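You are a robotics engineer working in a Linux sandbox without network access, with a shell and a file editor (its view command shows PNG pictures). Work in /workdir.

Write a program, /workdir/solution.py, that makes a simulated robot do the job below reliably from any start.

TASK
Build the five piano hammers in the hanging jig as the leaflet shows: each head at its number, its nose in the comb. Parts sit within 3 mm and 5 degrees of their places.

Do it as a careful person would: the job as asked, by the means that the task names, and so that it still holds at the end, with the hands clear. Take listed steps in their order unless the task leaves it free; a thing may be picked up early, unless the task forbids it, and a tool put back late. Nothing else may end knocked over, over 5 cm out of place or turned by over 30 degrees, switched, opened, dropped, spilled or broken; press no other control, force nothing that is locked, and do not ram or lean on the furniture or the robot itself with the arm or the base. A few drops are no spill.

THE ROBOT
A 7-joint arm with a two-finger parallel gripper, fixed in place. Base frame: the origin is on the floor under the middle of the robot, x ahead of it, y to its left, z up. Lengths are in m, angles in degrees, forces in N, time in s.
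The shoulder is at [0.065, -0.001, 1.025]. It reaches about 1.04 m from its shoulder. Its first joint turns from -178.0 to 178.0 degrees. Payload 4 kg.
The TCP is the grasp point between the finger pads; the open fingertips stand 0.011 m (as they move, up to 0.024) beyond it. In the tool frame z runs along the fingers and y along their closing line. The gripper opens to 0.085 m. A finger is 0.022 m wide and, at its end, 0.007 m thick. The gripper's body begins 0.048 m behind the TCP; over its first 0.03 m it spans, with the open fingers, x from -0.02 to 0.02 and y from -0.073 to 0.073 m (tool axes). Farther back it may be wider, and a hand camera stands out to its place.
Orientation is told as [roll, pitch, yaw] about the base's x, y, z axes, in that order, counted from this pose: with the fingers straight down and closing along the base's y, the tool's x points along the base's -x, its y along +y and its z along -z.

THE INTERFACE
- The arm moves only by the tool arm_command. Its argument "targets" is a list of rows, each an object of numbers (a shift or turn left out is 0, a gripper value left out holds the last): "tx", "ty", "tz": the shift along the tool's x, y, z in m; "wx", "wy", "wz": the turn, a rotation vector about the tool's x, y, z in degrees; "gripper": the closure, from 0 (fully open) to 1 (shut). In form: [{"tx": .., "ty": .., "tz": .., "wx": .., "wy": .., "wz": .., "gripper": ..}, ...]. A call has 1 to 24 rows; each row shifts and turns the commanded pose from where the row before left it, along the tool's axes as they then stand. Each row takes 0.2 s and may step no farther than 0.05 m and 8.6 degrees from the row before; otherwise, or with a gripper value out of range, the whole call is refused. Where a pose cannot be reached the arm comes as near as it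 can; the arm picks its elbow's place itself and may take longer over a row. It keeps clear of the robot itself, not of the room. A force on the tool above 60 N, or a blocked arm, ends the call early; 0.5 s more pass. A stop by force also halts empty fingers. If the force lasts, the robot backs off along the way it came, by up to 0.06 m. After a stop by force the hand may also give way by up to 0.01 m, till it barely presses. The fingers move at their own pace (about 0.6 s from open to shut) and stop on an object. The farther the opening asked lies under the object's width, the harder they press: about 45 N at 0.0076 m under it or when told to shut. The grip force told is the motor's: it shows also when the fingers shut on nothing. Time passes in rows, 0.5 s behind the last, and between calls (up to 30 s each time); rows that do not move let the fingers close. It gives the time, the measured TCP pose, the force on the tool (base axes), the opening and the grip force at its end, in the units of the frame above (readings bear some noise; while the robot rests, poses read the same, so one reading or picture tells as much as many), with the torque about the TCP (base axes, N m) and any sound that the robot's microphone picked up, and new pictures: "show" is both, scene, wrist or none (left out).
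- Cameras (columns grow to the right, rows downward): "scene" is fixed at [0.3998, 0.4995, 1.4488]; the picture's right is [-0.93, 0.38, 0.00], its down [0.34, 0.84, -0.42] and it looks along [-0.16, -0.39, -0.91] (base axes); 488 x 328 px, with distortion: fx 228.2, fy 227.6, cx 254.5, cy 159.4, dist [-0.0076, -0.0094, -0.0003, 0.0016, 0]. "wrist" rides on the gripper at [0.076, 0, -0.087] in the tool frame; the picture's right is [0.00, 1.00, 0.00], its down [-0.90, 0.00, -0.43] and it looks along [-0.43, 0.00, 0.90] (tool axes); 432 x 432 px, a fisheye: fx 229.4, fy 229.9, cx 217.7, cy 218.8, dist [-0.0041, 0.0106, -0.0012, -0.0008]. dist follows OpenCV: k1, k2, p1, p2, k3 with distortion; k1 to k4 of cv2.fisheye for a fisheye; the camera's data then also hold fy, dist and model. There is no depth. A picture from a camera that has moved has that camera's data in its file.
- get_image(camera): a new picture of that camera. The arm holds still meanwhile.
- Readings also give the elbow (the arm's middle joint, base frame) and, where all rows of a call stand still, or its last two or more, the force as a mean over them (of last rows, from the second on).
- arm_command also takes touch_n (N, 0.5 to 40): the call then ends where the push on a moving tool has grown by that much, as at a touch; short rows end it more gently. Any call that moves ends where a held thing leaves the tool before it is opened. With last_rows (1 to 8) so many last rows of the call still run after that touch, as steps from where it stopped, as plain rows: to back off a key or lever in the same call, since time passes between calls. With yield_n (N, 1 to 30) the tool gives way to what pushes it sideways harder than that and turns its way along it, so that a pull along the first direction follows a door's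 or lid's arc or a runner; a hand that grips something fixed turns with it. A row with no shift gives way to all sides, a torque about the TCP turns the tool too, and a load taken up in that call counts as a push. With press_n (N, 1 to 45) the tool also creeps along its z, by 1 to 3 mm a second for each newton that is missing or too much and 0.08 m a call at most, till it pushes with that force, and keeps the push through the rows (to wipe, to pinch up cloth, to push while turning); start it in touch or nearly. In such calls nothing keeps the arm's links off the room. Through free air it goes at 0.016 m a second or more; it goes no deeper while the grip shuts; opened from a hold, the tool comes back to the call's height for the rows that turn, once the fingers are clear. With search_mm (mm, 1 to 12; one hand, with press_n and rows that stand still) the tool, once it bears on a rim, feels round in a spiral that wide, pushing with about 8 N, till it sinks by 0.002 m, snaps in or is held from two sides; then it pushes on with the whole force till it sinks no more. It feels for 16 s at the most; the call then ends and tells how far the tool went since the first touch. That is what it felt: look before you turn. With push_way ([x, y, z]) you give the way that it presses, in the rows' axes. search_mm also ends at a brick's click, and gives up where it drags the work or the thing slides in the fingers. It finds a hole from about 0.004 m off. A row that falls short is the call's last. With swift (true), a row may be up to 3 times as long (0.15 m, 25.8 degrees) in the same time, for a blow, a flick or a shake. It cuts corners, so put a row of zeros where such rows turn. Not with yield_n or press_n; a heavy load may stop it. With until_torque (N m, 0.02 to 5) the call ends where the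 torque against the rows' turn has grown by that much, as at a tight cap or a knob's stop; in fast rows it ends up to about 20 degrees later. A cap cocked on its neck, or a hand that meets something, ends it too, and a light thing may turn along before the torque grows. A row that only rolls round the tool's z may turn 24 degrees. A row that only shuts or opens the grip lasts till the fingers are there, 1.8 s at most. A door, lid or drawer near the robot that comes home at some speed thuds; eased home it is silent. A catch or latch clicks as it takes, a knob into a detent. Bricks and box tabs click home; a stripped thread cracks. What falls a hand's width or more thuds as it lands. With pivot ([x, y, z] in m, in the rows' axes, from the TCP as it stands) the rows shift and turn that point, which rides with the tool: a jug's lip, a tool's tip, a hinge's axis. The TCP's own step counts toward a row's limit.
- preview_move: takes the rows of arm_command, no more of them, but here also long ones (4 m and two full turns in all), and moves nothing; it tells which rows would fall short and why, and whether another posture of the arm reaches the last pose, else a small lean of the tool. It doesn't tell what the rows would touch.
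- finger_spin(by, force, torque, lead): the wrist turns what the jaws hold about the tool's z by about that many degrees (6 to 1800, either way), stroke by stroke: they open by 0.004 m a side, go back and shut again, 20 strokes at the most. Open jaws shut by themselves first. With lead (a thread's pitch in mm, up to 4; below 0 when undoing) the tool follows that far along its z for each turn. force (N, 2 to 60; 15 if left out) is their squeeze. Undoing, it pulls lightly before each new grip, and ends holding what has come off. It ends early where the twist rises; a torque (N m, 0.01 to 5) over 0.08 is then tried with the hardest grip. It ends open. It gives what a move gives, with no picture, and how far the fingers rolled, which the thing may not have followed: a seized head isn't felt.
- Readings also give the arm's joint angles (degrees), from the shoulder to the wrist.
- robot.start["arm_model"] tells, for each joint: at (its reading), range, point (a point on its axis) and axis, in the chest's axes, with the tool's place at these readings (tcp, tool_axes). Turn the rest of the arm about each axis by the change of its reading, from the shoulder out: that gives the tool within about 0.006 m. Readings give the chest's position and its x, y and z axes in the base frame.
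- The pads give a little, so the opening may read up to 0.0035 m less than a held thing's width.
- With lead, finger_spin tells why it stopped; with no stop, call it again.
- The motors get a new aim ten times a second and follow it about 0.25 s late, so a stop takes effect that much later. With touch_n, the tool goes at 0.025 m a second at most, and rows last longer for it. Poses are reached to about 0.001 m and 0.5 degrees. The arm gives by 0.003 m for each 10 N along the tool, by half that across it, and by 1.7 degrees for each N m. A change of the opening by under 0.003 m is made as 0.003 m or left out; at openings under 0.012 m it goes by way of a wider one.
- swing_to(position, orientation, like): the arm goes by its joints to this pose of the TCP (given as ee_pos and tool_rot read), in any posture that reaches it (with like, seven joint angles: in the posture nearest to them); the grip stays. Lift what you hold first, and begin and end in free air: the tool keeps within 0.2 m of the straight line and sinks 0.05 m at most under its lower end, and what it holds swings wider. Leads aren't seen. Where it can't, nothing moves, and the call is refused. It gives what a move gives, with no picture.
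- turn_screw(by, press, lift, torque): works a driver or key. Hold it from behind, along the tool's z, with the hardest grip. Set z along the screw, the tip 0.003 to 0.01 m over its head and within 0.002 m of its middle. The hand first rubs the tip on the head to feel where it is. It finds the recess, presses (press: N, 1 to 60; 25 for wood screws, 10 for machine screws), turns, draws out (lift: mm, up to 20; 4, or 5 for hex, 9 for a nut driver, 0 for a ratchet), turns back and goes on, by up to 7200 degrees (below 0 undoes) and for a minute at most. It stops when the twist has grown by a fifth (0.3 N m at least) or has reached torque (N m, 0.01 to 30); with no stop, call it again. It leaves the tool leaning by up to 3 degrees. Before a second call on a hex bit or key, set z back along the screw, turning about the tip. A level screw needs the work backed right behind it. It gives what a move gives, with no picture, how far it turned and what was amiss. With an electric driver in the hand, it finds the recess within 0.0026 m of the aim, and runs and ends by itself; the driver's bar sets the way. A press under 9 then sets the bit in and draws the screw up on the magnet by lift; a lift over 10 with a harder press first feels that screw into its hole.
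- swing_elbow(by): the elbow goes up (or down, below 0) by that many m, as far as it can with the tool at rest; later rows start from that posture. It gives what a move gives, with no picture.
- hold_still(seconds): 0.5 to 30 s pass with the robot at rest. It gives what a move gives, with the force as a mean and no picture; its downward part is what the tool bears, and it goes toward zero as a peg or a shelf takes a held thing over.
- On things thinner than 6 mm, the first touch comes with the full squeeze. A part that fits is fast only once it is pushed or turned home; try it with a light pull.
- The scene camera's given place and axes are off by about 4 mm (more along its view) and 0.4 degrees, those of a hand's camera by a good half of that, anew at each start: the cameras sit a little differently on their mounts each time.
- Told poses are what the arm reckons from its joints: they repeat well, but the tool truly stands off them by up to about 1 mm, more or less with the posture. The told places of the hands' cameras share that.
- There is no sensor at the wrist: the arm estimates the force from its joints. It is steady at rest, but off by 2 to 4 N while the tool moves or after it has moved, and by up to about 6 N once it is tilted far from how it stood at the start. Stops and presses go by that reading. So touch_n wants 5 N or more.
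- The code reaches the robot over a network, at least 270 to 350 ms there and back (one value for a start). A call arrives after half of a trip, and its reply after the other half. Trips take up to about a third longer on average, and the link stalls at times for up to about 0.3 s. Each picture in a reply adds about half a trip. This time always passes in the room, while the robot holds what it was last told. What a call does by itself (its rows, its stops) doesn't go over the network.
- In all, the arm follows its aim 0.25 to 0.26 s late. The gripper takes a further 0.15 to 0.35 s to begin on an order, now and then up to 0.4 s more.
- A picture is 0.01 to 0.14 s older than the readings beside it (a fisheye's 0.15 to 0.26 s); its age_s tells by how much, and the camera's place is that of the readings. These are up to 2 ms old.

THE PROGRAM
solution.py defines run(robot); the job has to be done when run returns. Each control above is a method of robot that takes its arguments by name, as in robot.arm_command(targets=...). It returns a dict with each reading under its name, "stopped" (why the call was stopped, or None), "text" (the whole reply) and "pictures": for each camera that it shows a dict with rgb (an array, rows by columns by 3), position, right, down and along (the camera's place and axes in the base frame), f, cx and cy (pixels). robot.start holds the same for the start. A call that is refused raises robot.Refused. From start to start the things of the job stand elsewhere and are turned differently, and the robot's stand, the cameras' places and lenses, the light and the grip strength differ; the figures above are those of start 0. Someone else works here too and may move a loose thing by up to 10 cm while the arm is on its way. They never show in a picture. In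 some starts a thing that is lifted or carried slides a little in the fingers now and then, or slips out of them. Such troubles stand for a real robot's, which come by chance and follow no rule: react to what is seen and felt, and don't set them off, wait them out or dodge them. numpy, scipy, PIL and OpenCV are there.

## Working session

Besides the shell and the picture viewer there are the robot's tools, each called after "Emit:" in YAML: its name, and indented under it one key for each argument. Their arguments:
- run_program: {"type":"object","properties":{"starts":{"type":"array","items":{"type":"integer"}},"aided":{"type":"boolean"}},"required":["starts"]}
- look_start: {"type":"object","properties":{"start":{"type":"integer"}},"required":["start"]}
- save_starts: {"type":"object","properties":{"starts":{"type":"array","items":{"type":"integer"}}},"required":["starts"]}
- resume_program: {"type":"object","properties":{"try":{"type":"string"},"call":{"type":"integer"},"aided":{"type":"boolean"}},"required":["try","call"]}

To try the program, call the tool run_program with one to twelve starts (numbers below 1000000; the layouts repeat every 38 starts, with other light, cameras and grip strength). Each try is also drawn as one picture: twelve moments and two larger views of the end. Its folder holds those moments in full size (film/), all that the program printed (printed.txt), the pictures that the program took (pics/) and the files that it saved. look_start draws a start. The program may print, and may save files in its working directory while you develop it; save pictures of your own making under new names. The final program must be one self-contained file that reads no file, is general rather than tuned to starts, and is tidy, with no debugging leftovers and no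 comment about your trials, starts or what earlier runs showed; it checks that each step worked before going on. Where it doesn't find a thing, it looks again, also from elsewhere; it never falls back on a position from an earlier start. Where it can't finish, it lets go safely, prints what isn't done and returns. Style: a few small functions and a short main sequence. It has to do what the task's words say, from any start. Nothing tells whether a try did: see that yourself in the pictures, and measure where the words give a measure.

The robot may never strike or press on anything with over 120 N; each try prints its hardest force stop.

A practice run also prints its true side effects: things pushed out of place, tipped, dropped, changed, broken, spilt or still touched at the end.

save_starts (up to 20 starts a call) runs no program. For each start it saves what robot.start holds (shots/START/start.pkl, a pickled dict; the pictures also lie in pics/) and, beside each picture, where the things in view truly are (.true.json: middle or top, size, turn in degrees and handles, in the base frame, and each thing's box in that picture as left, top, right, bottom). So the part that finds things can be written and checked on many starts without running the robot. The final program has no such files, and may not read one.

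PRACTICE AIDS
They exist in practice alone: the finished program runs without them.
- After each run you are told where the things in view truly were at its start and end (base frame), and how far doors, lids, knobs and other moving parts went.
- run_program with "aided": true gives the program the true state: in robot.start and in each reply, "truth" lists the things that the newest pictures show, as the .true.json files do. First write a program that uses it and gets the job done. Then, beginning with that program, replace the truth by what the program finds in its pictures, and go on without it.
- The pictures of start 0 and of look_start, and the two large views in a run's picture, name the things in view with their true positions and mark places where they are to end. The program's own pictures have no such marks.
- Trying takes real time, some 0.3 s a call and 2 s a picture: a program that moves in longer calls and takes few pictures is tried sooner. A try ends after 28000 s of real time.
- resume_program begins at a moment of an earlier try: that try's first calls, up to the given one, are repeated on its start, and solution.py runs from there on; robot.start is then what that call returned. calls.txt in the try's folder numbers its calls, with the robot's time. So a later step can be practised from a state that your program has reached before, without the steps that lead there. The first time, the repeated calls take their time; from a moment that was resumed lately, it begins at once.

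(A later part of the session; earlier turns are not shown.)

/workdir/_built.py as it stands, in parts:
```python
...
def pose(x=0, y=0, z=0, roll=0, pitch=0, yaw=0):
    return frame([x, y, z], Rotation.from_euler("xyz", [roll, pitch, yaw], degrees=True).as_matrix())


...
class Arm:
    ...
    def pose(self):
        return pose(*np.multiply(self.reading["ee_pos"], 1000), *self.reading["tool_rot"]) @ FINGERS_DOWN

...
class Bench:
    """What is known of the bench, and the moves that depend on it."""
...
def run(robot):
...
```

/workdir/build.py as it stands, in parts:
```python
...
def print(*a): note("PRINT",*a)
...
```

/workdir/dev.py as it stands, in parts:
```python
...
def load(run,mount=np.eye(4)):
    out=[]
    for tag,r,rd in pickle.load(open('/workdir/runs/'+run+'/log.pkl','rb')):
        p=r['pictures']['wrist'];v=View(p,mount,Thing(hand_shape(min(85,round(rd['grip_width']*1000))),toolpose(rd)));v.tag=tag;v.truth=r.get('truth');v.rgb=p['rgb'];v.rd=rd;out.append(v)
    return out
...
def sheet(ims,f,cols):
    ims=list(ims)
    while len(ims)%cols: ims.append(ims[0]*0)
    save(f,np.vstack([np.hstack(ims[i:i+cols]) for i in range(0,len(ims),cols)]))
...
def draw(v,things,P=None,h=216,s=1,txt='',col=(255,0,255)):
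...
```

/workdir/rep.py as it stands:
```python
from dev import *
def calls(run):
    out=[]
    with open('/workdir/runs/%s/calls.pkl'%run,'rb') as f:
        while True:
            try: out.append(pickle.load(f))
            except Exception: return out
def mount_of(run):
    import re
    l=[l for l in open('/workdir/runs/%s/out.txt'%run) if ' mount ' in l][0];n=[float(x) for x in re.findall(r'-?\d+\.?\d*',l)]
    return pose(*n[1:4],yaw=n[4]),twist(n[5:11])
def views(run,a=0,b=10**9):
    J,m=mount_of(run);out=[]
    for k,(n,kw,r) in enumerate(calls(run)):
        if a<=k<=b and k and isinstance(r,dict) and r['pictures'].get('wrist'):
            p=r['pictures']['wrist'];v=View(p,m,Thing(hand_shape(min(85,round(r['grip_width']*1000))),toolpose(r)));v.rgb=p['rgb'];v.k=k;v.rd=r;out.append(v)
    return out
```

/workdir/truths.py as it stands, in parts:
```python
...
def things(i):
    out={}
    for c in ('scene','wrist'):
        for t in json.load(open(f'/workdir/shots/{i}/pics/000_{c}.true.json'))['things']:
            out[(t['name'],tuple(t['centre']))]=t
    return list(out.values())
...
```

```bash
cd /workdir && nproc; cat truths.py; sed -n 1,60p cal.py | head -50; ls shots | tr '\n' ' '; echo; grep -v "^\[[0-9]*\]    fit " runs/013_start19/out.txt | sed -n 1,90p | cut -c1-150
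```

```text
2
import json,pickle,sys
def things(i):
    out={}
    for c in ('scene','wrist'):
        for t in json.load(open(f'/workdir/shots/{i}/pics/000_{c}.true.json'))['things']:
            out[(t['name'],tuple(t['centre']))]=t
    return list(out.values())
if __name__=='__main__':
    names=set()
    for i in range(38):
        T=things(i); d=pickle.load(open(f'/workdir/shots/{i}/start.pkl','rb'))
        print('==',i,d['ee_pos'],d['tool_rot'],'chest',d['chest position'][2])
        for t in T:
            names.add(t['name'])
            if t['name'] not in('hammer shank','hammer butt') and not (t['name']=='hammer head' and t['tilt']==3 and abs(t['centre'][2]-.778)<.002): print('   ',t['name'],t['centre'],t['size'][2] if t['name']=='hammer head' else t['size'],t['yaw'],t['tilt'],t['foot_top_z'])
    print(names)
from dev import *
def calib(makes,dims,free,items,reaches=(3,2,2,1.5,1.5),sd=3):
    """items: [make index, T, sights, leeway]; the sample points are matched to the shape by nearest edge line"""
    dims=dict(dims);Ts=[it[1].copy() for it in items];d0=np.array([dims[f] for f in free],float)
    for reach in reaches:
        sh=[mk(NS(dims)) for mk in makes]
        def lines(s): # every edge as start, run
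            return np.array([(a,r) for p in s.prisms for lo,hi,sd_ in zip(p.low,p.high,p.sides) for a,r in ((lo,sd_),(hi,sd_),(lo,hi-lo))])
        L0=[lines(s) for s in sh];Ld=[[lines(mk(NS({**dims,f:dims[f]+.01}))) for f in free] for mk in makes]
        n=len(free);Js=[];rs=[]
        for k,(it,T) in enumerate(zip(items,Ts)):
            L=L0[it[0]]
            for s in it[2]:
                P,q,a,w=s.edge_match(Thing(sh[it[0]],T),reach)
                if not len(P): continue
                t=np.clip(((P[:,None]-L[:,0])*L[:,1]).sum(2)/((L[:,1]**2).sum(1)+1e-9),0,1);j=norm(L[:,0]+t[...,None]*L[:,1]-P[:,None],axis=2).argmin(1);t=t[np.arange(len(P)),j][:,None]
                f=lambda T,P:((s.view.project(placed(T,P))-q)*a).sum(1)*w
                r=f(T,P);J=np.zeros((len(P),n+6*len(items)))
                for i in range(n): M=Ld[it[0]][i];J[:,i]=(f(T,M[j,0]+t*M[j,1])-r)/.01
                for i in range(6): J[:,n+6*k+i]=(f(T@twist(np.eye(6)[i]*.01),P)-r)/.01
                Js.append(J[w>0]);rs.append(r[w>0])
        J=np.vstack(Js);r=np.concatenate(rs);sig=np.r_[np.ones(n)*sd,np.concatenate([it[3] for it in items])]
        x0=np.zeros(len(sig));x0[:n]=[dims[f] for f in free]-d0;dx=np.zeros(len(sig))
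        for _ in range(8):
            W=2/(1+((r+J@dx)/(.25*reach))**2);H=J.T@(J*W[:,None])+np.diag(sig**-2.);dx=-np.linalg.solve(H,J.T@(W*r)+x0/sig**2)
        for f,c in zip(free,dx): dims[f]+=c
        Ts=[T@twist(dx[n+6*k:n+6*k+6]) for k,T in enumerate(Ts)]
    s=np.sqrt(np.diag(inv(H)))
    print('n',len(r),'med %.3f'%np.median(abs(r)),' '.join('%s=%.2f(%.2f)'%(f,dims[f],e) for f,e in zip(free,s)))
    return dims,Ts
FLAT=np.array([5,5,.01,.01,.01,5]);FREE=np.ones(6)*5.
def jigcal(V,T):
    S=[Sight(v,[]) for v in V]
    j=fit_edges(Thing(JIG,T),S,FLAT*[2,2,1,1,1,1],(8,6,5,4,3,2,1.5,1.5),[2,2,4,.3,.3,.3])
    return j,inv(V[0].told)@V[0].pose
def truth(V):
    out={}
    for v in V:
        for t in v.truth: out[(t['name'],tuple(np.round(t['centre'],2)))]=t
    return list(out.values())
def tthing(t):
    c=np.multiply(t['centre'],1000)
    if t['name']=='hammer butt': return Thing(BUTT,pose(*c,yaw=t['yaw']+90)@pose(13,0,-18))
    if t['name']=='hammer shank': return Thing(SHANK,pose(*c)@pose(0,0,-57.5))
    if t['name']=='shank block': return Thing(BLOCK,pose(c[0],c[1],740,yaw=t['yaw']))
    if t['name']=='hammer head':
        k=np.argmin(abs(np.array([40,34,28,22,17])-t['size'][2]*1000))
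        return Thing(HEADS[k],pose(*c,yaw=t['yaw']+90)@pose(pitch=t['tilt'] if t['tilt']<5 else 0)@pose(-21))
def near(V,t,d): return [v for v in V if norm(v.pose[:3,3]-t.middle)<d and v.lens(placed(inv(v.pose),t.middle[None]))[0,1]<330 and norm(v.project(t.middle[None])-216)<190]
def search(shape,T,S,spread,n=600):
0 1 10 100 101 102 103 104 105 106 107 108 109 11 110 111 112 113 114 115 116 117 118 119 12 13 14 15 16 17 18 19 2 20 21 22 23 24 25 26 27 28 29 3 30 31 32 33 34 35 36 37 4 5 6 7 8 9 
[31] jig [ 119.9 -430.4  740. ] -90.0 mount [ 0.21  1.76  3.29  0.23  0.29 -0.02] support 0.80
[31]   board 0.68 flipped 0.52
[31]   found leaflet [308. -85. 132.] tilt 0
[31]   found shank block [ 13. 196.  14.] tilt 0
[31]   found shank [-66. 202.  64.] tilt 1
[31]   found shank [-27. 199.  64.] tilt 0
[31]   found shank [ 13. 195.  64.] tilt 0
[31]   found shank [ 53. 192.  64.] tilt 0
[31]   found shank [ 93. 189.  64.] tilt 1
[31]   found peg board [ -35. -248.   21.] tilt 0
[31]   found head 1 [   9. -253.   39.] tilt 3
[31]   found head 44 [  52. -258.   39.] tilt 3
[31]   found head 66 [ -79. -244.   39.] tilt 3
[31]   found head 88 [ -35. -249.   39.] tilt 3
[31]   found head 22 [-194. -191.   14.] tilt 11
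[31]   found butt [-95. -44.  18.] tilt 0
[31]   found butt [ 90. 292.  18.] tilt 0
[31]   found butt [-16. 277.  18.] tilt 0
[31]   found butt [182. 192.  18.] tilt 0
[31]   found butt [-64. 125.  21.] tilt 83
[31] fit butt 1 t 106.6 cost 0.3 0.5 lean 10 10
[35]    unmoved? butt 81 0.84 0.89
[39]   inspect [-0.1  0.4 -0.   0.  -0.   0.1] low -0.0
[42]   at [ 0.2  0.1  0.2  0.1 -0.2  0.2]
[43]   gripped 0.012 force [-0.2, 0.4, -2.6]
[50]   load [-0.2  0.4 -0.2 -0.1 -0.2 -0. ] 0.58 alt [-1.8  0.3  2.  -0.1  0.2 -0. ] 0.57
[50]   jig [ 0.32  0.12 -0.17  0.    0.    0.08] 0.85
[51]   load [ 0.1 -0.1  0.1  0.   0.3  0. ] 0.65 alt [-8.5  0.4  6.9 -0.1  4.2 -0.1] 0.58
[51]   jig [ 0.32  0.14 -0.02  0.    0.    0.1 ] 0.84
[52]   at [ 0.2  0.   0.5 -0.1  0.1 -0. ]
[53]    press 3 behind -0.2 [ 203.7 -428.2] [-0.9, -0.3, -0.7] 
[54]    press 6 behind 0.5 [ 204.  -428.2] [-1.3, 0.4, 1.1] 
[55]    press 9 behind 0.0 [ 204.1 -428. ] [-0.2, 0.6, -0.8] 
[56]    press 15.509116788607344 behind 0.1 [ 204.1 -427.7] [0.0, 1.5, -0.1] 
[57]    press 18.509116788607344 behind 3.0 [ 204.2 -427.7] [-0.5, 3.0, 6.1] 
[58]   short 0.0
[63]   seated [ 0.4  0.4 -0.5  0.3  0.3 -0.1] 0.70
[63] fit butt 22 t 203.8 cost 0.2 1.4 lean 5 5
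[68]    unmoved? shank block 44 0.82 0.83
[68]    unmoved? butt 66 0.73 0.60
[68]    unmoved? butt 74 0.84 0.86
[71]   inspect [ 0.2 -0.1 -0.  -0.  -0.  -0.2] low -0.0
[74]   at [ 0.1  0.8 -0.8  0.2  0.2  0.1]
[75]   gripped 0.012 force [-0.6, 0.5, -0.8]
[84]   load [ 0.4  0.1  0.3 -0.   0.2  0. ] 0.59 alt [-7.5 -0.2  2.7  0.   9.3  0.1] 0.49
[84]   jig [ 0.36 -0.04  0.07  0.   -0.    0.08] 0.83
[85]   load [ 0.  -0.1 -0.1  0.1 -0.   0. ] 0.60 alt [-11.7   0.    0.4  -0.   18.7   0. ] 0.44
[85]   jig [ 0.32 -0.06  0.22  0.   -0.    0.1 ] 0.81
[86]   at [ 1.2  0.3 -1.  -0.3  0.1  0.2]
[87]    press 3 behind 1.0 [ 161.4 -429.7] [-0.6, 0.4, -1.7] 
[88]    press 6 behind 2.4 [ 161.2 -429.7] [-0.9, 1.8, 2.1] 
[89]    press 9 behind 0.2 [ 161.9 -429.3] [0.6, 2.0, 0.3] 
[90]    press 14.108916001649959 behind 0.8 [ 162.  -429.1] [0.3, 2.4, 0.7] 
[91]    press 17.10891600164996 behind 2.7 [ 161.6 -428.9] [1.2, 3.8, 5.6] 
[92]    press 20.10891600164996 behind 5.6 [ 161.7 -428.8] [-0.4, 3.7, 11.2] 
[93]   short -0.4
[98]   seated [ 0.6 -0.1  0.3  0.1 -0.5  0.1] 0.75
[98] fit butt 44 t 285.4 cost 1.8 2.4 lean 25 25
[103]    unmoved? shank block 51 0.82 0.98
[103]    unmoved? shank 40 0.62 0.41
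[103]    unmoved? shank 40 0.84 0.40
[103]    unmoved? butt 104 0.79 0.91
[103]    unmoved? butt 94 0.83 0.83
[107]   inspect [-0.1  0.5  0.  -0.   0.   0.1] low 0.0
[110]   at [ 0.1 -0.5 -0.2  0.3 -0.1 -0.3]
[111]   gripped 0.012 force [0.0, 1.0, -1.0]
[119]   load [ 0.  -0.2 -0.3  0.   1.2 -0. ] 0.71 alt [-14.1  -0.6   0.3   0.1  11.6   0.1] 0.25
[119]   jig [ 0.16  0.59 -0.18  0.    0.    0.03] 0.76
[120]   load [-0.1  0.1 -0.3 -0.   0.2  0. ] 0.60 alt [-14.   -0.    4.8  -0.   26.6  -0. ] 0.59
[120]   jig [ 0.12  0.65 -0.22  0.   -0.    0.03] 0.75
[121]   at [-0.  -0.3 -0.4 -0.3  0.2  0.3]
[122]    press 3 behind -0.1 [ 121.1 -422.7] [-2.2, -0.5, -1.2] 
[123]    press 6 behind 1.3 [ 121.  -422.8] [-2.7, 0.8, 2.3] 
[124]    press 9 behind -0.2 [ 121.2 -422. ] [-0.7, 2.5, -1.1] 
[125]    press 14.637790822290981 behind 0.4 [ 121.2 -422.1] [-0.2, 3.8, -1.4] 
[126]    press 17.63779082229098 behind 2.3 [ 121.1 -422.1] [-0.2, 5.0, 4.2] 
[127]    press 20.63779082229098 behind 4.9 [ 121.  -422.4] [-1.0, 6.8, 9.9] 
[128]   short -1.1
[133]   seated [-0.8  0.5 -0.  -0.1  1.  -0.1] 0.75
[133] fit butt 66 t 375.4 cost 0.3 0.6 lean 10 10
[138]    unmoved? shank block 86 0.95 0.89
[138]    unmoved? shank 27 0.69 0.25
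[138]    unmoved? shank 46 0.73 0.13
[138]    unmoved? butt 80 0.88 0.86
[142]   inspect [ 0.  -0.4  0.   0.  -0.   0.8] low 0.0
[145]   at [ 0.7 -0.5  0.4 -0.1  0.3  0.2]
[146]   gripped 0.012 force [-0.2, 0.1, -0.9]
[155]   load [0.4 0.  0.6 0.  0.3 0.1] 0.60 alt [-0.4  0.1  0.4 -0.   3.5  0.1] 0.53
[155]   jig [ 0.28  0.14  0.09  0.   -0.    0.09] 0.76
[156]   load [-0.  -0.3  0.1  0.  -0.   0.1] 0.62 alt [-4.5 -0.2  2.1  0.   4.1  0. ] 0.55
```

View /workdir/runs/013_start37/film.png

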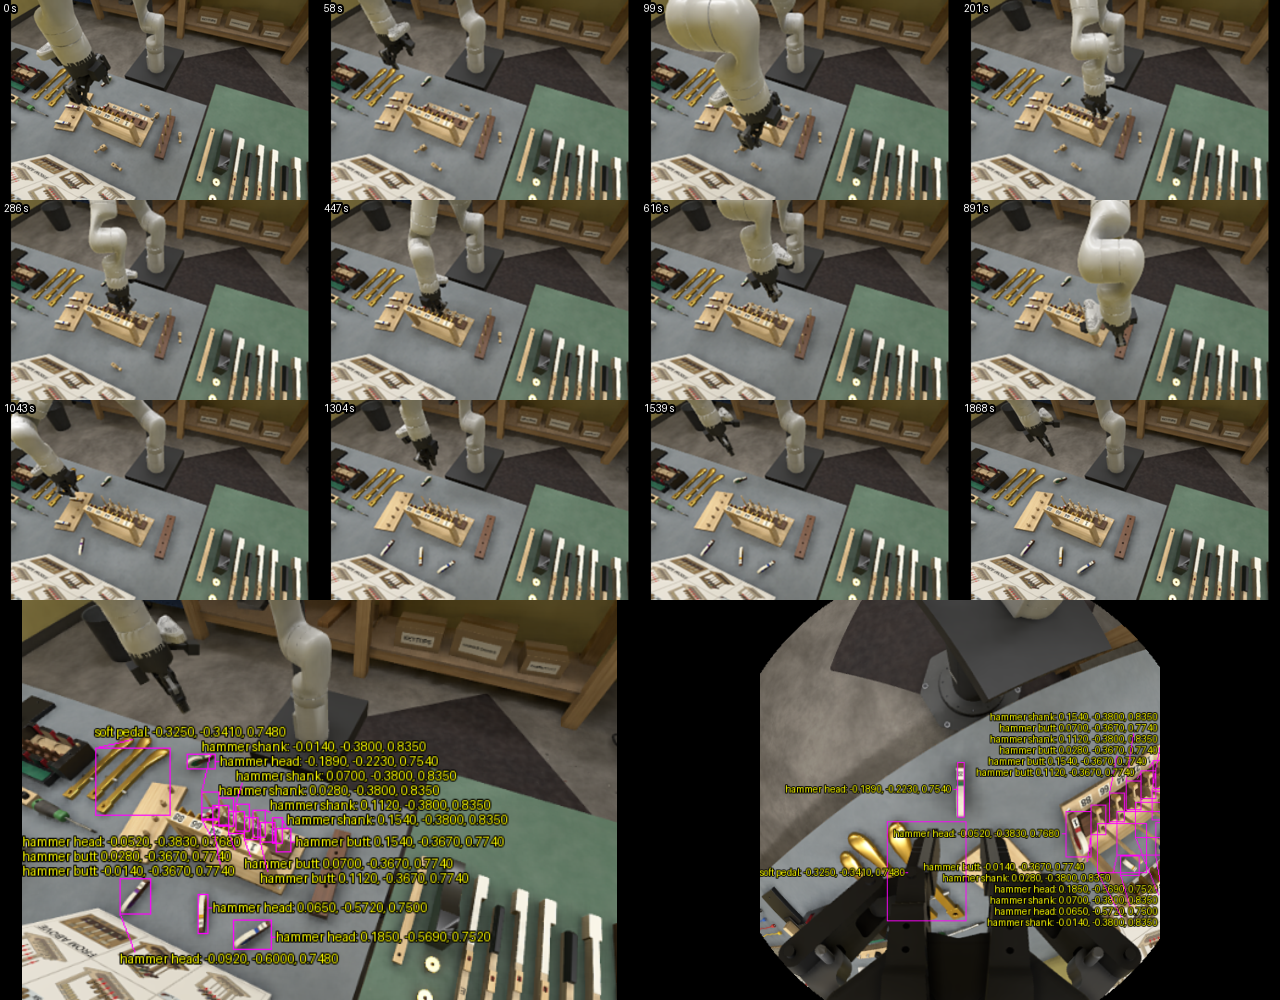

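```bash
cd /workdir && python - <<'E'
import pickle,json
from truths import things
print(json.dumps(things(0)[:40])[:1500])
j=pickle.load(open('jigs.pkl','rb'));print(type(j),len(j));print(list(j.items())[:2] if isinstance(j,dict) else j[:2])
import collections
for i in range(38):
    T=things(i);c=collections.Counter(t['name'] for t in T)
    print(i,c['hammer butt'],c['hammer shank'],c['hammer head'],c['shank block'],c['peg board'],c['leaflet'],[(round(t['size'][2]*1000),t['yaw'],t['tilt'],t['centre'][2]) for t in T if t['name']=='hammer head' and t['centre'][2]<.777],[(t['tilt'],t['centre'][2]) for t in T if t['name']=='hammer butt' and (t['tilt'] or t['centre'][2]!=.758)])
E
cat prep.py t_jig.py
```

```text
[{"name": "hammer butt", "centre": [0.345, 0.183, 0.758], "size": [0.012, 0.048, 0.036], "yaw": -6.0, "tilt": 0, "foot_top_z": [0.74, 0.776], "box": [94, 242, 120, 256]}, {"name": "hammer shank", "centre": [0.394, 0.343, 0.803], "size": [0.006, 0.006, 0.115], "yaw": -77.0, "tilt": 0, "foot_top_z": [0.746, 0.861], "box": [168, 270, 180, 303]}, {"name": "hammer head", "centre": [0.51, 0.062, 0.774], "size": [0.011, 0.077, 0.04], "yaw": -147.0, "tilt": 9, "foot_top_z": [0.75, 0.797], "box": [74, 292, 94, 310]}, {"name": "hammer butt", "centre": [0.317, 0.291, 0.758], "size": [0.012, 0.048, 0.036], "yaw": -108.0, "tilt": 0, "foot_top_z": [0.74, 0.776], "box": [144, 230, 155, 253]}, {"name": "hammer shank", "centre": [0.433, 0.352, 0.803], "size": [0.006, 0.006, 0.115], "yaw": -77.0, "tilt": 0, "foot_top_z": [0.746, 0.861], "box": [174, 284, 185, 317]}, {"name": "hammer head", "centre": [0.368, -0.114, 0.759], "size": [0.011, 0.077, 0.034], "yaw": 118.0, "tilt": 90, "foot_top_z": [0.754, 0.765], "box": [17, 240, 31, 260]}, {"name": "hammer butt", "centre": [0.302, 0.434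, 0.758], "size": [0.012, 0.048, 0.036], "yaw": -126.0, "tilt": 0, "foot_top_z": [0.74, 0.776], "box": [210, 224, 229, 246]}, {"name": "hammer shank", "centre": [0.472, 0.36, 0.803], "size": [0.006, 0.006, 0.115], "yaw": -77.0, "tilt": 0, "foot_top_z": [0.746, 0.861], "box": [181, 295, 190, 329]}, {"name": "hammer head", "centre": [0.561, -0.078, 0.778], "size": [0.011, 0.077, 0.028], "yaw": -168.0, "tilt": 3, "foot
<class 'dict'> 38
[(0, (np.float64(0.78), np.float64(0.476), np.float64(0.164), np.float64(0.0))), (1, (np.float64(0.77), np.float64(0.428), np.float64(0.164), np.float64(0.0)))]
0 5 5 5 0 0 0 [(40, -147.0, 9, 0.774), (34, 118.0, 90, 0.759)] []
1 5 5 5 0 1 0 [(40, 102.0, 14, 0.756), (34, 161.0, 11, 0.754)] []
2 5 5 5 0 0 1 [(34, 33.0, 11, 0.754)] []
3 5 5 5 1 0 0 [(40, 144.0, 14, 0.756), (34, -86.0, 11, 0.754)] []
4 5 5 5 0 0 0 [(40, -65.0, 14, 0.756), (34, -29.0, 11, 0.754)] []
5 5 5 5 1 0 0 [(40, 71.0, 14, 0.756), (34, -12.0, 94, 0.755)] []
6 5 5 5 0 1 0 [(40, -100.0, 14, 0.756), (34, -175.0, 11, 0.754)] []
7 5 5 5 0 1 0 [(34, -113.0, 11, 0.754)] []
8 5 5 5 0 1 0 [(40, -85.0, 14, 0.77), (34, -108.0, 11, 0.754)] []
9 5 5 5 0 1 0 [(40, 136.0, 111, 0.754), (34, 36.0, 11, 0.754)] []
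10 5 5 5 1 0 0 [(34, 148.0, 11, 0.754)] []
11 5 5 5 0 1 0 [(40, 91.0, 112, 0.753), (34, -24.0, 11, 0.754)] []
12 5 5 5 1 0 0 [(40, -123.0, 14, 0.756), (34, 12.0, 11, 0.754)] []
13 5 5 5 0 1 0 [(34, -127.0, 11, 0.754)] []
14 5 5 5 0 1 0 [(40, 1.0, 115, 0.756), (34, 83.0, 11, 0.754)] []
15 5 5 5 0 0 0 [(34, -10.0, 90, 0.753)] []
16 5 5 5 0 0 0 [(34, 165.0, 11, 0.754)] []
17 5 5 5 0 0 0 [(40, -179.0, 14, 0.756), (34, -145.0, 11, 0.754)] []
18 5 5 5 0 0 0 [(40, 73.0, 14, 0.756), (34, 54.0, 11, 0.754)] []
19 5 4 5 0 1 1 [(34, 93.0, 11, 0.754)] []
20 5 5 5 0 0 0 [(40, 0.0, 113, 0.752), (34, 48.0, 11, 0.754)] []
21 5 5 5 0 0 0 [(40, 99.0, 90, 0.759), (34, 114.0, 90, 0.745)] []
22 5 5 5 0 0 0 [(40, -103.0, 14, 0.756), (34, -97.0, 90, 0.745)] []
23 5 4 5 0 1 0 [(40, -93.0, 14, 0.756), (34, -119.0, 11, 0.754)] []
24 5 5 5 1 0 0 [(40, 75.0, 90, 0.757), (34, 10.0, 11, 0.754)] []
25 5 5 5 0 0 0 [(34, 81.0, 11, 0.754)] []
26 5 5 5 0 0 0 [(34, -65.0, 11, 0.754)] []
27 5 5 5 0 0 0 [(40, 16.0, 97, 0.752), (34, -168.0, 11, 0.754)] []
28 5 5 5 0 0 0 [(40, -169.0, 2, 0.76), (34, 126.0, 5, 0.758)] []
29 5 5 5 0 0 0 [(40, 104.0, 1, 0.76), (34, 36.0, 11, 0.754)] []
30 5 5 5 1 0 0 [(40, 149.0, 14, 0.756), (34, -73.0, 24, 0.752)] []
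31 5 5 5 0 0 0 [(40, 155.0, 14, 0.756), (34, 49.0, 90, 0.759)] []
32 5 5 5 1 0 0 [(40, 47.0, 14, 0.756), (34, 132.0, 11, 0.754)] []
33 5 5 5 0 0 0 [(40, 3.0, 2, 0.76), (34, -35.0, 11, 0.754)] []
34 5 5 5 0 0 0 [(40, -176.0, 120, 0.755), (34, 91.0, 11, 0.754)] []
35 5 5 5 0 1 0 [(40, -90.0, 98, 0.754), (34, -19.0, 90, 0.755)] []
36 5 5 5 0 1 0 [(40, -91.0, 14, 0.756), (34, -49.0, 11, 0.754)] []
37 5 5 5 1 0 0 [(40, 177.0, 14, 0.768), (34, -18.0, 11, 0.754)] []
from cal import *
from multiprocessing import Pool
RUNS=['009_start9']+['010_start%d'%i for i in (11,14,15,20,21,24,27,34,35,5,2,30)]
def one(run):
    V=load(run);T=toolpose(V[0].rd)@inv(FLIP);T=pose(T[0,3],T[1,3],740,yaw=heading(T));Sv=[v for v in V if v.tag=='survey']
    S=[Sight(v,[]) for v in Sv[:3]]
    T=search(JIG,T,S,[15,15,0,0,0,2],200).pose
    j,m=jigcal(Sv,T);V=load(run,m);Sv=[v for v in V if v.tag=='survey']
    tr=[t for t in truth(V) if tthing(t)];Th=[tthing(t) for t in tr]
    S=[Sight(v,[j]) for v in Sv]
    pegs=[t for t,r in zip(Th,tr) if r['name']=='hammer head' and r['tilt']==3]
    T=pose(*pegs[0].pose[:2,3],740,yaw=heading(pegs[0].pose))
    b=search(BOARD,T,S[:5],[10,60,0,0,0,2],300);b=fit_edges(b,S,FLAT,(5,4,3,2))
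    l=search(LEAFLET,j.pose@pose(300,0,0),S[:5],[40,60,0,0,0,15],400);l=fit_edges(l,S,FLAT*3,(6,5,4,3,2))
    out=[j,b,l]
    for t,r in zip(Th,tr):
        if r['name']=='hammer head' and r['tilt']!=3:
            W=near(V,t,330);S=[Sight(v,[j,b,l]) for v in W]
            if not W: continue
            P=frame(np.multiply(r['centre'],1000),Rotation.random(2000).as_matrix())@pose(-21)
            t=Thing(t.shape,climb(colour_merit(t.shape,S),P,t.shape.middle,np.array([5,5,5,25,15,15]),14,20)[0]);t=fit_edges(t,S,FREE)

        out.append(t)

    return run,(m,[(t.shape.name,t.pose) for t in out])
if __name__=='__main__':
    pickle.dump(dict(Pool(2).map(one,RUNS,1)),open('prep.pkl','wb'))
from cal import *
from multiprocessing import Pool
J=pickle.load(open('jigs.pkl','rb'))
def one(i):
    LOG.clear();t0=time.time()
    if isinstance(i,str): v=load(i)[0];n=int(i.split('start')[1])
    else: st=pickle.load(open('shots/%d/start.pkl'%i,'rb'));v=View(st['pictures']['wrist'],np.eye(4),Thing(hand_shape(85),toolpose(st)));n=i
    base=np.array([60,0,0]);spots=base+lattice(*[np.arange(-800,800,8)]*2,[768]);spots=spots[abs(norm(spots[:,:2]-base[:2],axis=1)-500)<250]
    S=[Sight(v,[])];F=[f for f in [find_fixture(JIG,S,spots)] if f];p=np.array(J[n][1:3])*1000
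    print(i,'sees',S[0].sees(np.array([[*p,768]])),'dist %.0f'%norm(v.pose[:2,3]-p),[(round(norm(f.pose[:2,3]-p)),round((heading(f.pose)-J[n][3]+180)%360-180)) for f in F],[' '.join(l.split()[-5:-2:2]) for l in LOG][-4:],len(LOG),'%.0fs'%(time.time()-t0),flush=True)
Pool(2).map(one,list(range(38))+RUNS[:6],1)
```

```bash
cd /workdir && cp -r src src_013 && mkdir -p st && cat > replay.py <<'E'
"""replay.py srcdir run lastcall: repeats a run's computation from its recorded replies; saves the bench at each advance and setback"""
import sys,glob,pickle,types,traceback,time
def module(srcdir):
    m=types.ModuleType('m');sys.modules['m']=m
    exec(compile(''.join(open(f).read() for f in sorted(glob.glob(srcdir+'/p*.py'))),'m','exec'),m.__dict__);m.note=lambda *a:None;m.print=lambda *a:None;return m
def calls(run):
    out=[]
    with open('/workdir/runs/%s/calls.pkl'%run,'rb') as f:
        while True:
            try: out.append(pickle.load(f))
            except Exception: return out
class End(BaseException): pass
class Replay:
    class Refused(Exception): pass
    def __init__(s,C,last): s.C,s.k,s.last,s.start=C,0,last,C[0][2]
    def __getattr__(s,name):
        def call(**k):
            s.k+=1
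            if s.k>s.last or s.k>=len(s.C): raise End
            n,kw,r=s.C[s.k]
            if n!=name: print('DIVERGED',s.k);raise End
            if isinstance(r,str): raise s.Refused(r)
            return r
        return call
if __name__=='__main__':
    m=module(sys.argv[1]);run=sys.argv[2];R=Replay(calls(run),int(sys.argv[3]));S=[];B=[]
    def snap(tag,**x):
        b=B[0];f=lambda t:(t.shape.name,t.pose.copy())
        S.append(dict(tag=tag,k=R.k,jig=b.jig and b.jig.pose,loose=[f(t) for t in b.loose],seated={s.name:f(t) for s,t in b.seated.items()},clutter=b.clutter,load=b.arm.load and f(b.arm.load),reading={k:v for k,v in b.arm.reading.items() if k not in('pictures','truth')},mount=b.arm.mount,**x))
    init=m.Bench.__init__;m.Bench.__init__=lambda s,a:(init(s,a),B.append(s))[0]
    adv=m.advance;m.advance=lambda b,s:(snap('advance',seat=s.name),adv(b,s))[1]
    tr=m.Bench.travel
    def travel(s,goal):
        try: tr(s,goal)
        except m.Setback as e: snap('travel',goal=goal,why=str(e),stack=[f.name for f in traceback.extract_stack()][2:]);raise
    m.Bench.travel=travel
    import cProfile,pstats;p=cProfile.Profile();p.enable()
    try: m.run(R)
    except End: pass
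    except Exception: traceback.print_exc()
    p.disable();p.dump_stats('st/%s.prof'%run)
    pickle.dump(S,open('st/%s.pkl'%run,'wb'));print(run,len(S),R.k,'%.0f'%time.process_time())
E
export OMP_NUM_THREADS=1 OPENBLAS_NUM_THREADS=1
(for a in "9 45" "11 220" "30 380" "3 366" "37 377" ; do set -- $a; python replay.py src_013 013_start$1 $2; done > st/a.log 2>&1 &)
(for a in "2 240" "6 443" "19 643" "5 620" "0 570"; do set -- $a; python replay.py src_013 013_start$1 $2; done > st/b.log 2>&1 &)
for s in 9 11 2 30; do echo "=== $s"; grep -v "^\[[0-9]*\]    \(fit\|press\|unmoved\)" runs/013_start$s/out.txt | grep -E "found|jig \[.*mount|fit |PRINT|off|stopped" | head -48 | cut -c1-150; done
```

```text
=== 9
[35] jig [466.6 282.4 740. ] 45.1 mount [-1.98  0.59 -1.59 -0.38  0.26 -0.34] support 0.77
[35]   found leaflet [346. -78. 133.] tilt 0
[35]   found shank block [ -4. 232.  14.] tilt 0
[35]   found shank [-83. 237.  64.] tilt 0
[35]   found shank [-43. 234.  64.] tilt 0
[35]   found shank [ -3. 232.  64.] tilt 0
[35]   found shank [ 36. 229.  64.] tilt 0
[35]   found shank [ 76. 227.  63.] tilt 1
[35]   found peg board [  30. -267.   21.] tilt 0
[35]   found head 44 [ 118. -263.   39.] tilt 2
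[35]   found head 66 [ -14. -269.   39.] tilt 2
[35]   found head 88 [  30. -268.   39.] tilt 3
[35]   found head 1 [  29. -140.   15.] tilt 70
[35]   found butt [-140.   54.   18.] tilt 0
[35]   found butt [-89.  57.  18.] tilt 0
[35]   found butt [-163. -133.   18.] tilt 0
[35]   found butt [153. -44.  18.] tilt 0
[35]   found butt [234. 188.  18.] tilt 0
[45] PRINT Stopped: there is no free way for the arm. Not done: butt 1, butt 22, butt 44, butt 66, butt 88, shank 1, shank 22, shank 44, shank 66, sha
=== 11
[31] jig [429.3 169.8 740. ] 0.0 mount [-1.7   2.29 -6.76 -0.08  0.12  0.09] support 0.79
[31]   found leaflet [303. -63. 132.] tilt 0
[31]   found shank block [ 12. 205.  14.] tilt 0
[31]   found shank [ 86. 175.  64.] tilt 0
[31]   found shank [ 49. 190.  64.] tilt 0
[31]   found shank [ 12. 205.  64.] tilt 0
[31]   found shank [-25. 220.  64.] tilt 0
[31]   found shank [-62. 235.  64.] tilt 0
[31]   found peg board [  48. -277.   21.] tilt 0
[31]   found head 44 [ 136. -271.   39.] tilt 3
[31]   found head 66 [   4. -281.   39.] tilt 2
[31]   found head 88 [  48. -278.   39.] tilt 2
[31]   found head 1 [   7. -141.   13.] tilt 111
[31]   found head 22 [-150. -111.   14.] tilt 13
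[31]   found butt [-186.  -16.   18.] tilt 0
[31]   found butt [-91.  39.  18.] tilt 0
[31]   found butt [153. 109.  18.] tilt 0
[31]   found butt [155. 213.  19.] tilt 3
[31]   found butt [162. 263.  18.] tilt 0
[51]   stopped: stopped in row 4: the force on the tool changed by as much as was asked; the commanded pose now lies on the row's line, as far along a
[56] fit butt 1 t 174.4 cost 0.3 0.6 lean 10 10
[88] fit butt 22 t 236.2 cost 0.1 1.3 lean 5 5
[121] fit butt 44 t 316.4 cost 1.5 1.7 lean 10 10
[152] fit butt 66 t 383.4 cost 0.8 0.9 lean 13 10
[187] fit butt 88 t 468.6 cost 0.3 0.4 lean 10 10
[189] PRINT butt 88: there is no free way for the arm; looking again
[216]   found leaflet [303. -63. 132.] tilt 0
[216]   found shank block [ 12. 205.  14.] tilt 0
[216]   found shank [-62. 235.  63.] tilt 1
[216]   found shank [-25. 220.  64.] tilt 0
[216]   found shank [ 12. 205.  63.] tilt 0
[216]   found shank [ 49. 190.  64.] tilt 0
[216]   found shank [ 86. 175.  64.] tilt 0
[216]   found peg board [  48. -277.   21.] tilt 0
[216]   found head 44 [ 136. -271.   39.] tilt 2
[216]   found head 66 [   4. -281.   39.] tilt 2
[216]   found head 88 [  48. -278.   39.] tilt 2
[216]   found head 1 [-141.  130.    5.] tilt 90
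[216]   found head 22 [-149. -112.   15.] tilt 168
[216]   found butt [162. 263.  18.] tilt 0
[216] fit butt 88 t 550.6 cost 0.3 0.4 lean 10 10
[217] PRINT butt 88: there is no free way for the arm; looking again
[246]   found leaflet [303. -62. 132.] tilt 0
[246]   found shank block [ 12. 205.  14.] tilt 0
[246]   found shank [ 86. 175.  64.] tilt 0
[246]   found shank [ 49. 190.  64.] tilt 0
[246]   found shank [ 12. 205.  64.] tilt 0
[246]   found shank [-25. 220.  64.] tilt 0
=== 2
[31] jig [430.1 220.4 740. ] -0.0 mount [ 1.14  2.25 -1.68 -0.28  0.03  0.  ] support 0.80
[31]   found leaflet [292. -76. 132.] tilt 0
[31]   found shank block [  0. 239.  14.] tilt 0
[31]   found shank [-73. 205.  64.] tilt 0
[31]   found shank [-36. 222.  63.] tilt 0
[31]   found shank [  0. 239.  64.] tilt 0
[31]   found shank [ 36. 255.  64.] tilt 0
[31]   found shank [ 73. 272.  64.] tilt 0
[31]   found peg board [  -8. -249.   21.] tilt 0
[31]   found head 1 [  34. -259.   39.] tilt 3
[31]   found head 44 [  78. -269.   39.] tilt 3
[31]   found head 66 [ -52. -241.   39.] tilt 3
[31]   found head 88 [  -9. -250.   39.] tilt 3
[31]   found head 22 [-183. -259.   15.] tilt 12
[31]   found butt [-147.   18.   18.] tilt 0
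[31]   found butt [ -82. -108.   18.] tilt 0
[31]   found butt [-158.  280.   18.] tilt 0
[31]   found butt [164. 257.  18.] tilt 0
[56]   found leaflet [291. -76. 132.] tilt 0
[56]   found shank block [ -0. 239.  14.] tilt 0
[56]   found shank [-73. 205.  64.] tilt 0
[56]   found shank [-36. 222.  63.] tilt 0
[56]   found shank [  0. 239.  64.] tilt 0
[56]   found shank [ 36. 255.  63.] tilt 0
[56]   found shank [ 73. 272.  64.] tilt 0
[56]   found peg board [  -8. -249.   21.] tilt 0
[56]   found head 1 [  35. -259.   39.] tilt 4
[56]   found head 44 [  78. -268.   39.] tilt 3
[56]   found head 66 [ -52. -241.   39.] tilt 2
[56]   found head 88 [  -9. -250.   39.] tilt 3
[56]   found head 22 [-183. -259.   14.] tilt 11
[56]   found butt [-147.   18.   18.] tilt 0
[56]   found butt [ -82. -107.   18.] tilt 0
[56]   found butt [164. 257.  18.] tilt 0
[56]   found butt [-158.  280.   18.] tilt 0
[85]   found leaflet [291. -75. 132.] tilt 0
[85]   found shank block [ -0. 239.  14.] tilt 0
[85]   found shank [-73. 205.  64.] tilt 0
[85]   found shank [-36. 222.  64.] tilt 1
[85]   found shank [  0. 239.  64.] tilt 0
[85]   found shank [ 36. 255.  63.] tilt 0
[85]   found shank [ 73. 272.  63.] tilt 1
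[85]   found peg board [  -8. -249.   21.] tilt 0
[85]   found head 1 [  35. -259.   38.] tilt 4
[85]   found head 44 [  78. -269.   39.] tilt 3
[85]   found head 66 [ -52. -241.   39.] tilt 2
[85]   found head 88 [  -9. -250.   39.] tilt 3
[85]   found head 22 [-182. -258.   15.] tilt 12
=== 30
[32] jig [480.5 219.5 740. ] -0.0 mount [ 2.04  2.44 -4.62 -0.06 -0.09  0.08] support 0.74
[32]   found leaflet [322.  74. 133.] tilt 0
[32]   found shank block [-95. 180.  14.] tilt 0
[32]   found shank [-16. 192.  64.] tilt 0
[32]   found shank [-55. 186.  63.] tilt 0
[32]   found shank [-95. 180.  64.] tilt 0
[32]   found shank [-135.  173.   63.] tilt 0
[32]   found shank [-174.  167.   64.] tilt 0
[32]   found peg board [ -64. -215.   21.] tilt 0
[32]   found head 44 [  24. -215.   39.] tilt 2
[32]   found head 66 [-108. -216.   39.] tilt 3
[32]   found head 88 [ -64. -216.   39.] tilt 3
[32]   found head 1 [  59. -316.   16.] tilt 16
[32]   found head 22 [-223. -258.   12.] tilt 19
[32]   found butt [  3. 278.  18.] tilt 0
[32]   found butt [138. -43.  18.] tilt 0
[32]   found butt [168. 196.  18.] tilt 0
[32]   found butt [-190.  283.   18.] tilt 0
[32]   found butt [-54. -13.  18.] tilt 1
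[32] fit butt 1 t 102.2 cost 0.4 0.7 lean 9 10
[64] fit butt 22 t 200.9 cost 0.3 0.5 lean 10 10
[81]   off [ -2.9  -0.9 -10.9  -0.1  -0.   -0.1] [32.2, 69.6, 3.3, 1.3, -11.7, 102.9, -126.8]
[82]   off [-2.2 -1.4 -5.6 -0.3  0.1 -0.1] [32.2, 69.3, 3.3, 1.1, -11.8, 103.2, -126.9]
[83]   off [-0.9 -1.8 -1.7 -0.5  0.4 -0. ] [32.4, 68.8, 12.6, 1.2, -21.1, 103.4, -126.9]
[83] PRINT butt 22: a pose could not be reached; looking again
[87]   stopped: stopped in row 1: the held thing left the tool; the commanded pose is now the measured one
[87] PRINT butt 22: the butt slipped out of the fingers; looking again
[119]   found leaflet [322.  74. 133.] tilt 0
[119]   found shank block [-95. 180.  14.] tilt 0
[119]   found shank [-174.  167.   64.] tilt 0
[119]   found shank [-134.  174.   64.] tilt 0
[119]   found shank [-95. 179.  64.] tilt 0
[119]   found shank [-55. 186.  64.] tilt 0
[119]   found shank [-15. 192.  64.] tilt 0
[119]   found peg board [ -64. -215.   21.] tilt 0
[119]   found head 44 [  24. -215.   39.] tilt 3
[119]   found head 66 [-108. -216.   39.] tilt 4
[119]   found head 88 [ -64. -216.   39.] tilt 3
[119]   found head 1 [  59. -316.   17.] tilt 14
[119]   found head 22 [-223. -258.   11.] tilt 13
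[119]   found butt [ 71. 294.   6.] tilt 89
[119]   found butt [  3. 278.  18.] tilt 0
[119]   found butt [139. -43.  18.] tilt 0
[119]   found butt [-190.  283.   18.] tilt 0
[119] fit butt 22 t 379.3 cost 0.5 0.8 lean 10 10
[128] PRINT butt 22: the butt is not where it was; looking again
[158]   found leaflet [322.  75. 133.] tilt 0
[158]   found shank block [-95. 179.  14.] tilt 0
```

```bash
cd /workdir && export OMP_NUM_THREADS=1 OPENBLAS_NUM_THREADS=1; grep "^\[31\]    fit" runs/013_start2/out.txt; grep "^\[31\]    fit butt" runs/013_start19/out.txt;  grep "^\[35\]    fit head 22" runs/013_start9/out.txt; python - <<'E'
from rep import *
ims=[]
for run,P in (('013_start2',(418,355,758)),('013_start19',(241,-368,758)),('013_start9',(625,-34,754))):
    V=views(run,0,35)[-11:]
    V=sorted(V,key=lambda v:norm(v.pose[:3,3]-P))[:6]
    ims+=[draw(v,[],P,50,2,str(v.k)) for v in V]
sheet(ims,'a.png',6)
st=calls('013_start2')[0][2];print(st['arm_model'])
E
cat st/*.log
```

```text
[31]    fit leaflet [722. 145. 873.] tilt 0 colour 0.43 edges 0.57 views 11
[31]    fit shank block [430. 459. 754.] tilt 0 colour 0.92 edges 0.94 views 11
[31]    fit shank [357. 425. 804.] tilt 0 colour 0.41 edges 0.85 views 11
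[31]    fit shank [394. 442. 803.] tilt 0 colour 0.33 edges 0.82 views 11
[31]    fit shank [430. 459. 804.] tilt 0 colour 0.25 edges 0.82 views 11
[31]    fit shank [466. 476. 803.] tilt 0 colour 0.36 edges 0.82 views 11
[31]    fit shank [503. 492. 804.] tilt 0 colour 0.53 edges 0.84 views 11
[31]    fit peg board [422. -29. 761.] tilt 0 colour 0.76 edges 0.67 views 11
[31]    fit head 1 [465. -39. 779.] tilt 3 colour 0.39 edges 0.78 views 11
[31]    fit head 44 [508. -48. 779.] tilt 3 colour 0.36 edges 0.84 views 11
[31]    fit head 66 [378. -20. 779.] tilt 3 colour 0.38 edges 0.84 views 11
[31]    fit head 88 [422. -30. 779.] tilt 3 colour 0.49 edges 0.86 views 11
[31]    fit head 22 [248. -38. 755.] tilt 12 colour 0.45 edges 0.79 views 4
[31]    fit butt [283. 238. 758.] tilt 0 colour 0.89 edges 0.90 views 4
[31]    fit butt [348. 113. 758.] tilt 0 colour 0.89 edges 0.83 views 4
[31]    fit butt [413. 360. 764.] tilt 91 colour 0.77 edges 0.43 views 4
[31]    fit butt [272. 501. 758.] tilt 0 colour 0.84 edges 0.85 views 4
[31]    fit butt [413. 360. 764.] tilt 92 colour 0.77 edges 0.42 views 4
[31]    fit butt [594. 477. 758.] tilt 0 colour 0.90 edges 0.78 views 4
[31]    fit butt [413. 360. 764.] tilt 91 colour 0.77 edges 0.43 views 4
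[31]    fit butt [407. 367. 766.] tilt 68 colour 0.67 edges 0.47 views 4
[31]    fit butt [ 319. -160.  758.] tilt 0 colour 0.44 edges 0.44 views 4
[31]    fit butt [195. 516. 765.] tilt 90 colour 0.50 edges 0.20 views 4
[31]    fit butt [457. -58. 758.] tilt 0 colour 0.21 edges 0.33 views 4
[31]    fit butt [197. 531. 757.] tilt 88 colour 0.42 edges 0.23 views 4
[31]    fit butt [196. 516. 765.] tilt 91 colour 0.56 edges 0.22 views 4
[31]    fit butt [195. 517. 764.] tilt 91 colour 0.52 edges 0.28 views 4
[31]    fit butt [194. 514. 765.] tilt 90 colour 0.49 edges 0.18 views 4
[31]    fit butt [ 319. -160.  758.] tilt 0 colour 0.44 edges 0.47 views 4
[31]    fit butt [  76. -335.  758.] tilt 0 colour 0.92 edges 0.87 views 4
[31]    fit butt [ 246. -365.  763.] tilt 90 colour 0.76 edges 0.51 views 4
[31]    fit butt [ 246. -365.  763.] tilt 90 colour 0.76 edges 0.50 views 4
[31]    fit butt [ 412. -520.  758.] tilt 0 colour 0.92 edges 0.83 views 4
[31]    fit butt [ 397. -414.  758.] tilt 0 colour 0.87 edges 0.83 views 4
[31]    fit butt [ 312. -612.  758.] tilt 0 colour 0.93 edges 0.79 views 4
[31]    fit butt [ 245. -366.  761.] tilt 83 colour 0.80 edges 0.56 views 4
[35]    fit head 22 [201. 568. 742.] tilt 106 colour 0.33 edges 0.36 views 4
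[35]    fit head 22 [198. 566. 745.] tilt 90 colour 0.31 edges 0.27 views 4
[35]    fit head 22 [193. 542. 747.] tilt 90 colour 0.25 edges 0.26 views 4
[35]    fit head 22 [213. 561. 753.] tilt 170 colour 0.27 edges 0.28 views 4
[35]    fit head 22 [201. 565. 743.] tilt 92 colour 0.32 edges 0.27 views 4
[35]    fit head 22 [179. 547. 743.] tilt 91 colour 0.33 edges 0.30 views 4
[35]    fit head 22 [209. 572. 743.] tilt 92 colour 0.32 edges 0.31 views 4
[35]    fit head 22 [228. 529. 753.] tilt 11 colour 0.22 edges 0.33 views 4
[35]    fit head 22 [213. 582. 745.] tilt 90 colour 0.31 edges 0.30 views 4
[35]    fit head 22 [203. 503. 754.] tilt 10 colour 0.24 edges 0.32 views 4
[35]    fit head 22 [268. 569. 752.] tilt 11 colour 0.25 edges 0.33 views 4
[35]    fit head 22 [192. 493. 753.] tilt 11 colour 0.21 edges 0.32 views 4
{'at': [-11.7, 18.16, -48.54, 81.25, 13.53, 86.58, 143.8], 'range': [[-175.0, 175.0], [-126.0, 126.0], [-175.0, 175.0], [2.0, 145.0], [-175.0, 175.0], [-117.0, 117.0], [-175.0, 175.0]], 'point': [[0.06, 0.0, -0.1284], [0.0589, -0.0053, 0.0], [0.1218, -0.0248, 0.1999], [0.1824, -0.033, 0.4013], [0.3467, 0.0949, 0.3904], [0.4319, 0.1575, 0.3841], [0.4319, 0.1577, 0.2167]], 'axis': [[0.0, 0.0, 1.0], [0.2028, 0.9792, 0.0], [-0.3051, 0.0632, -0.9502], [-0.563, 0.7928, 0.2335], [-0.8055, -0.5896, 0.0593], [-0.5906, 0.8069, 0.0], [-0.0003, -0.0002, 1.0]], 'slides': [False, False, False, False, False, False, False], 'tcp': [0.4319, 0.1577, 0.0746], 'tool_axes': [[-1.0, -0.0001, -0.0003], [-0.0001, 1.0, 0.0002], [0.0003, 0.0002, -1.0]]}
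```

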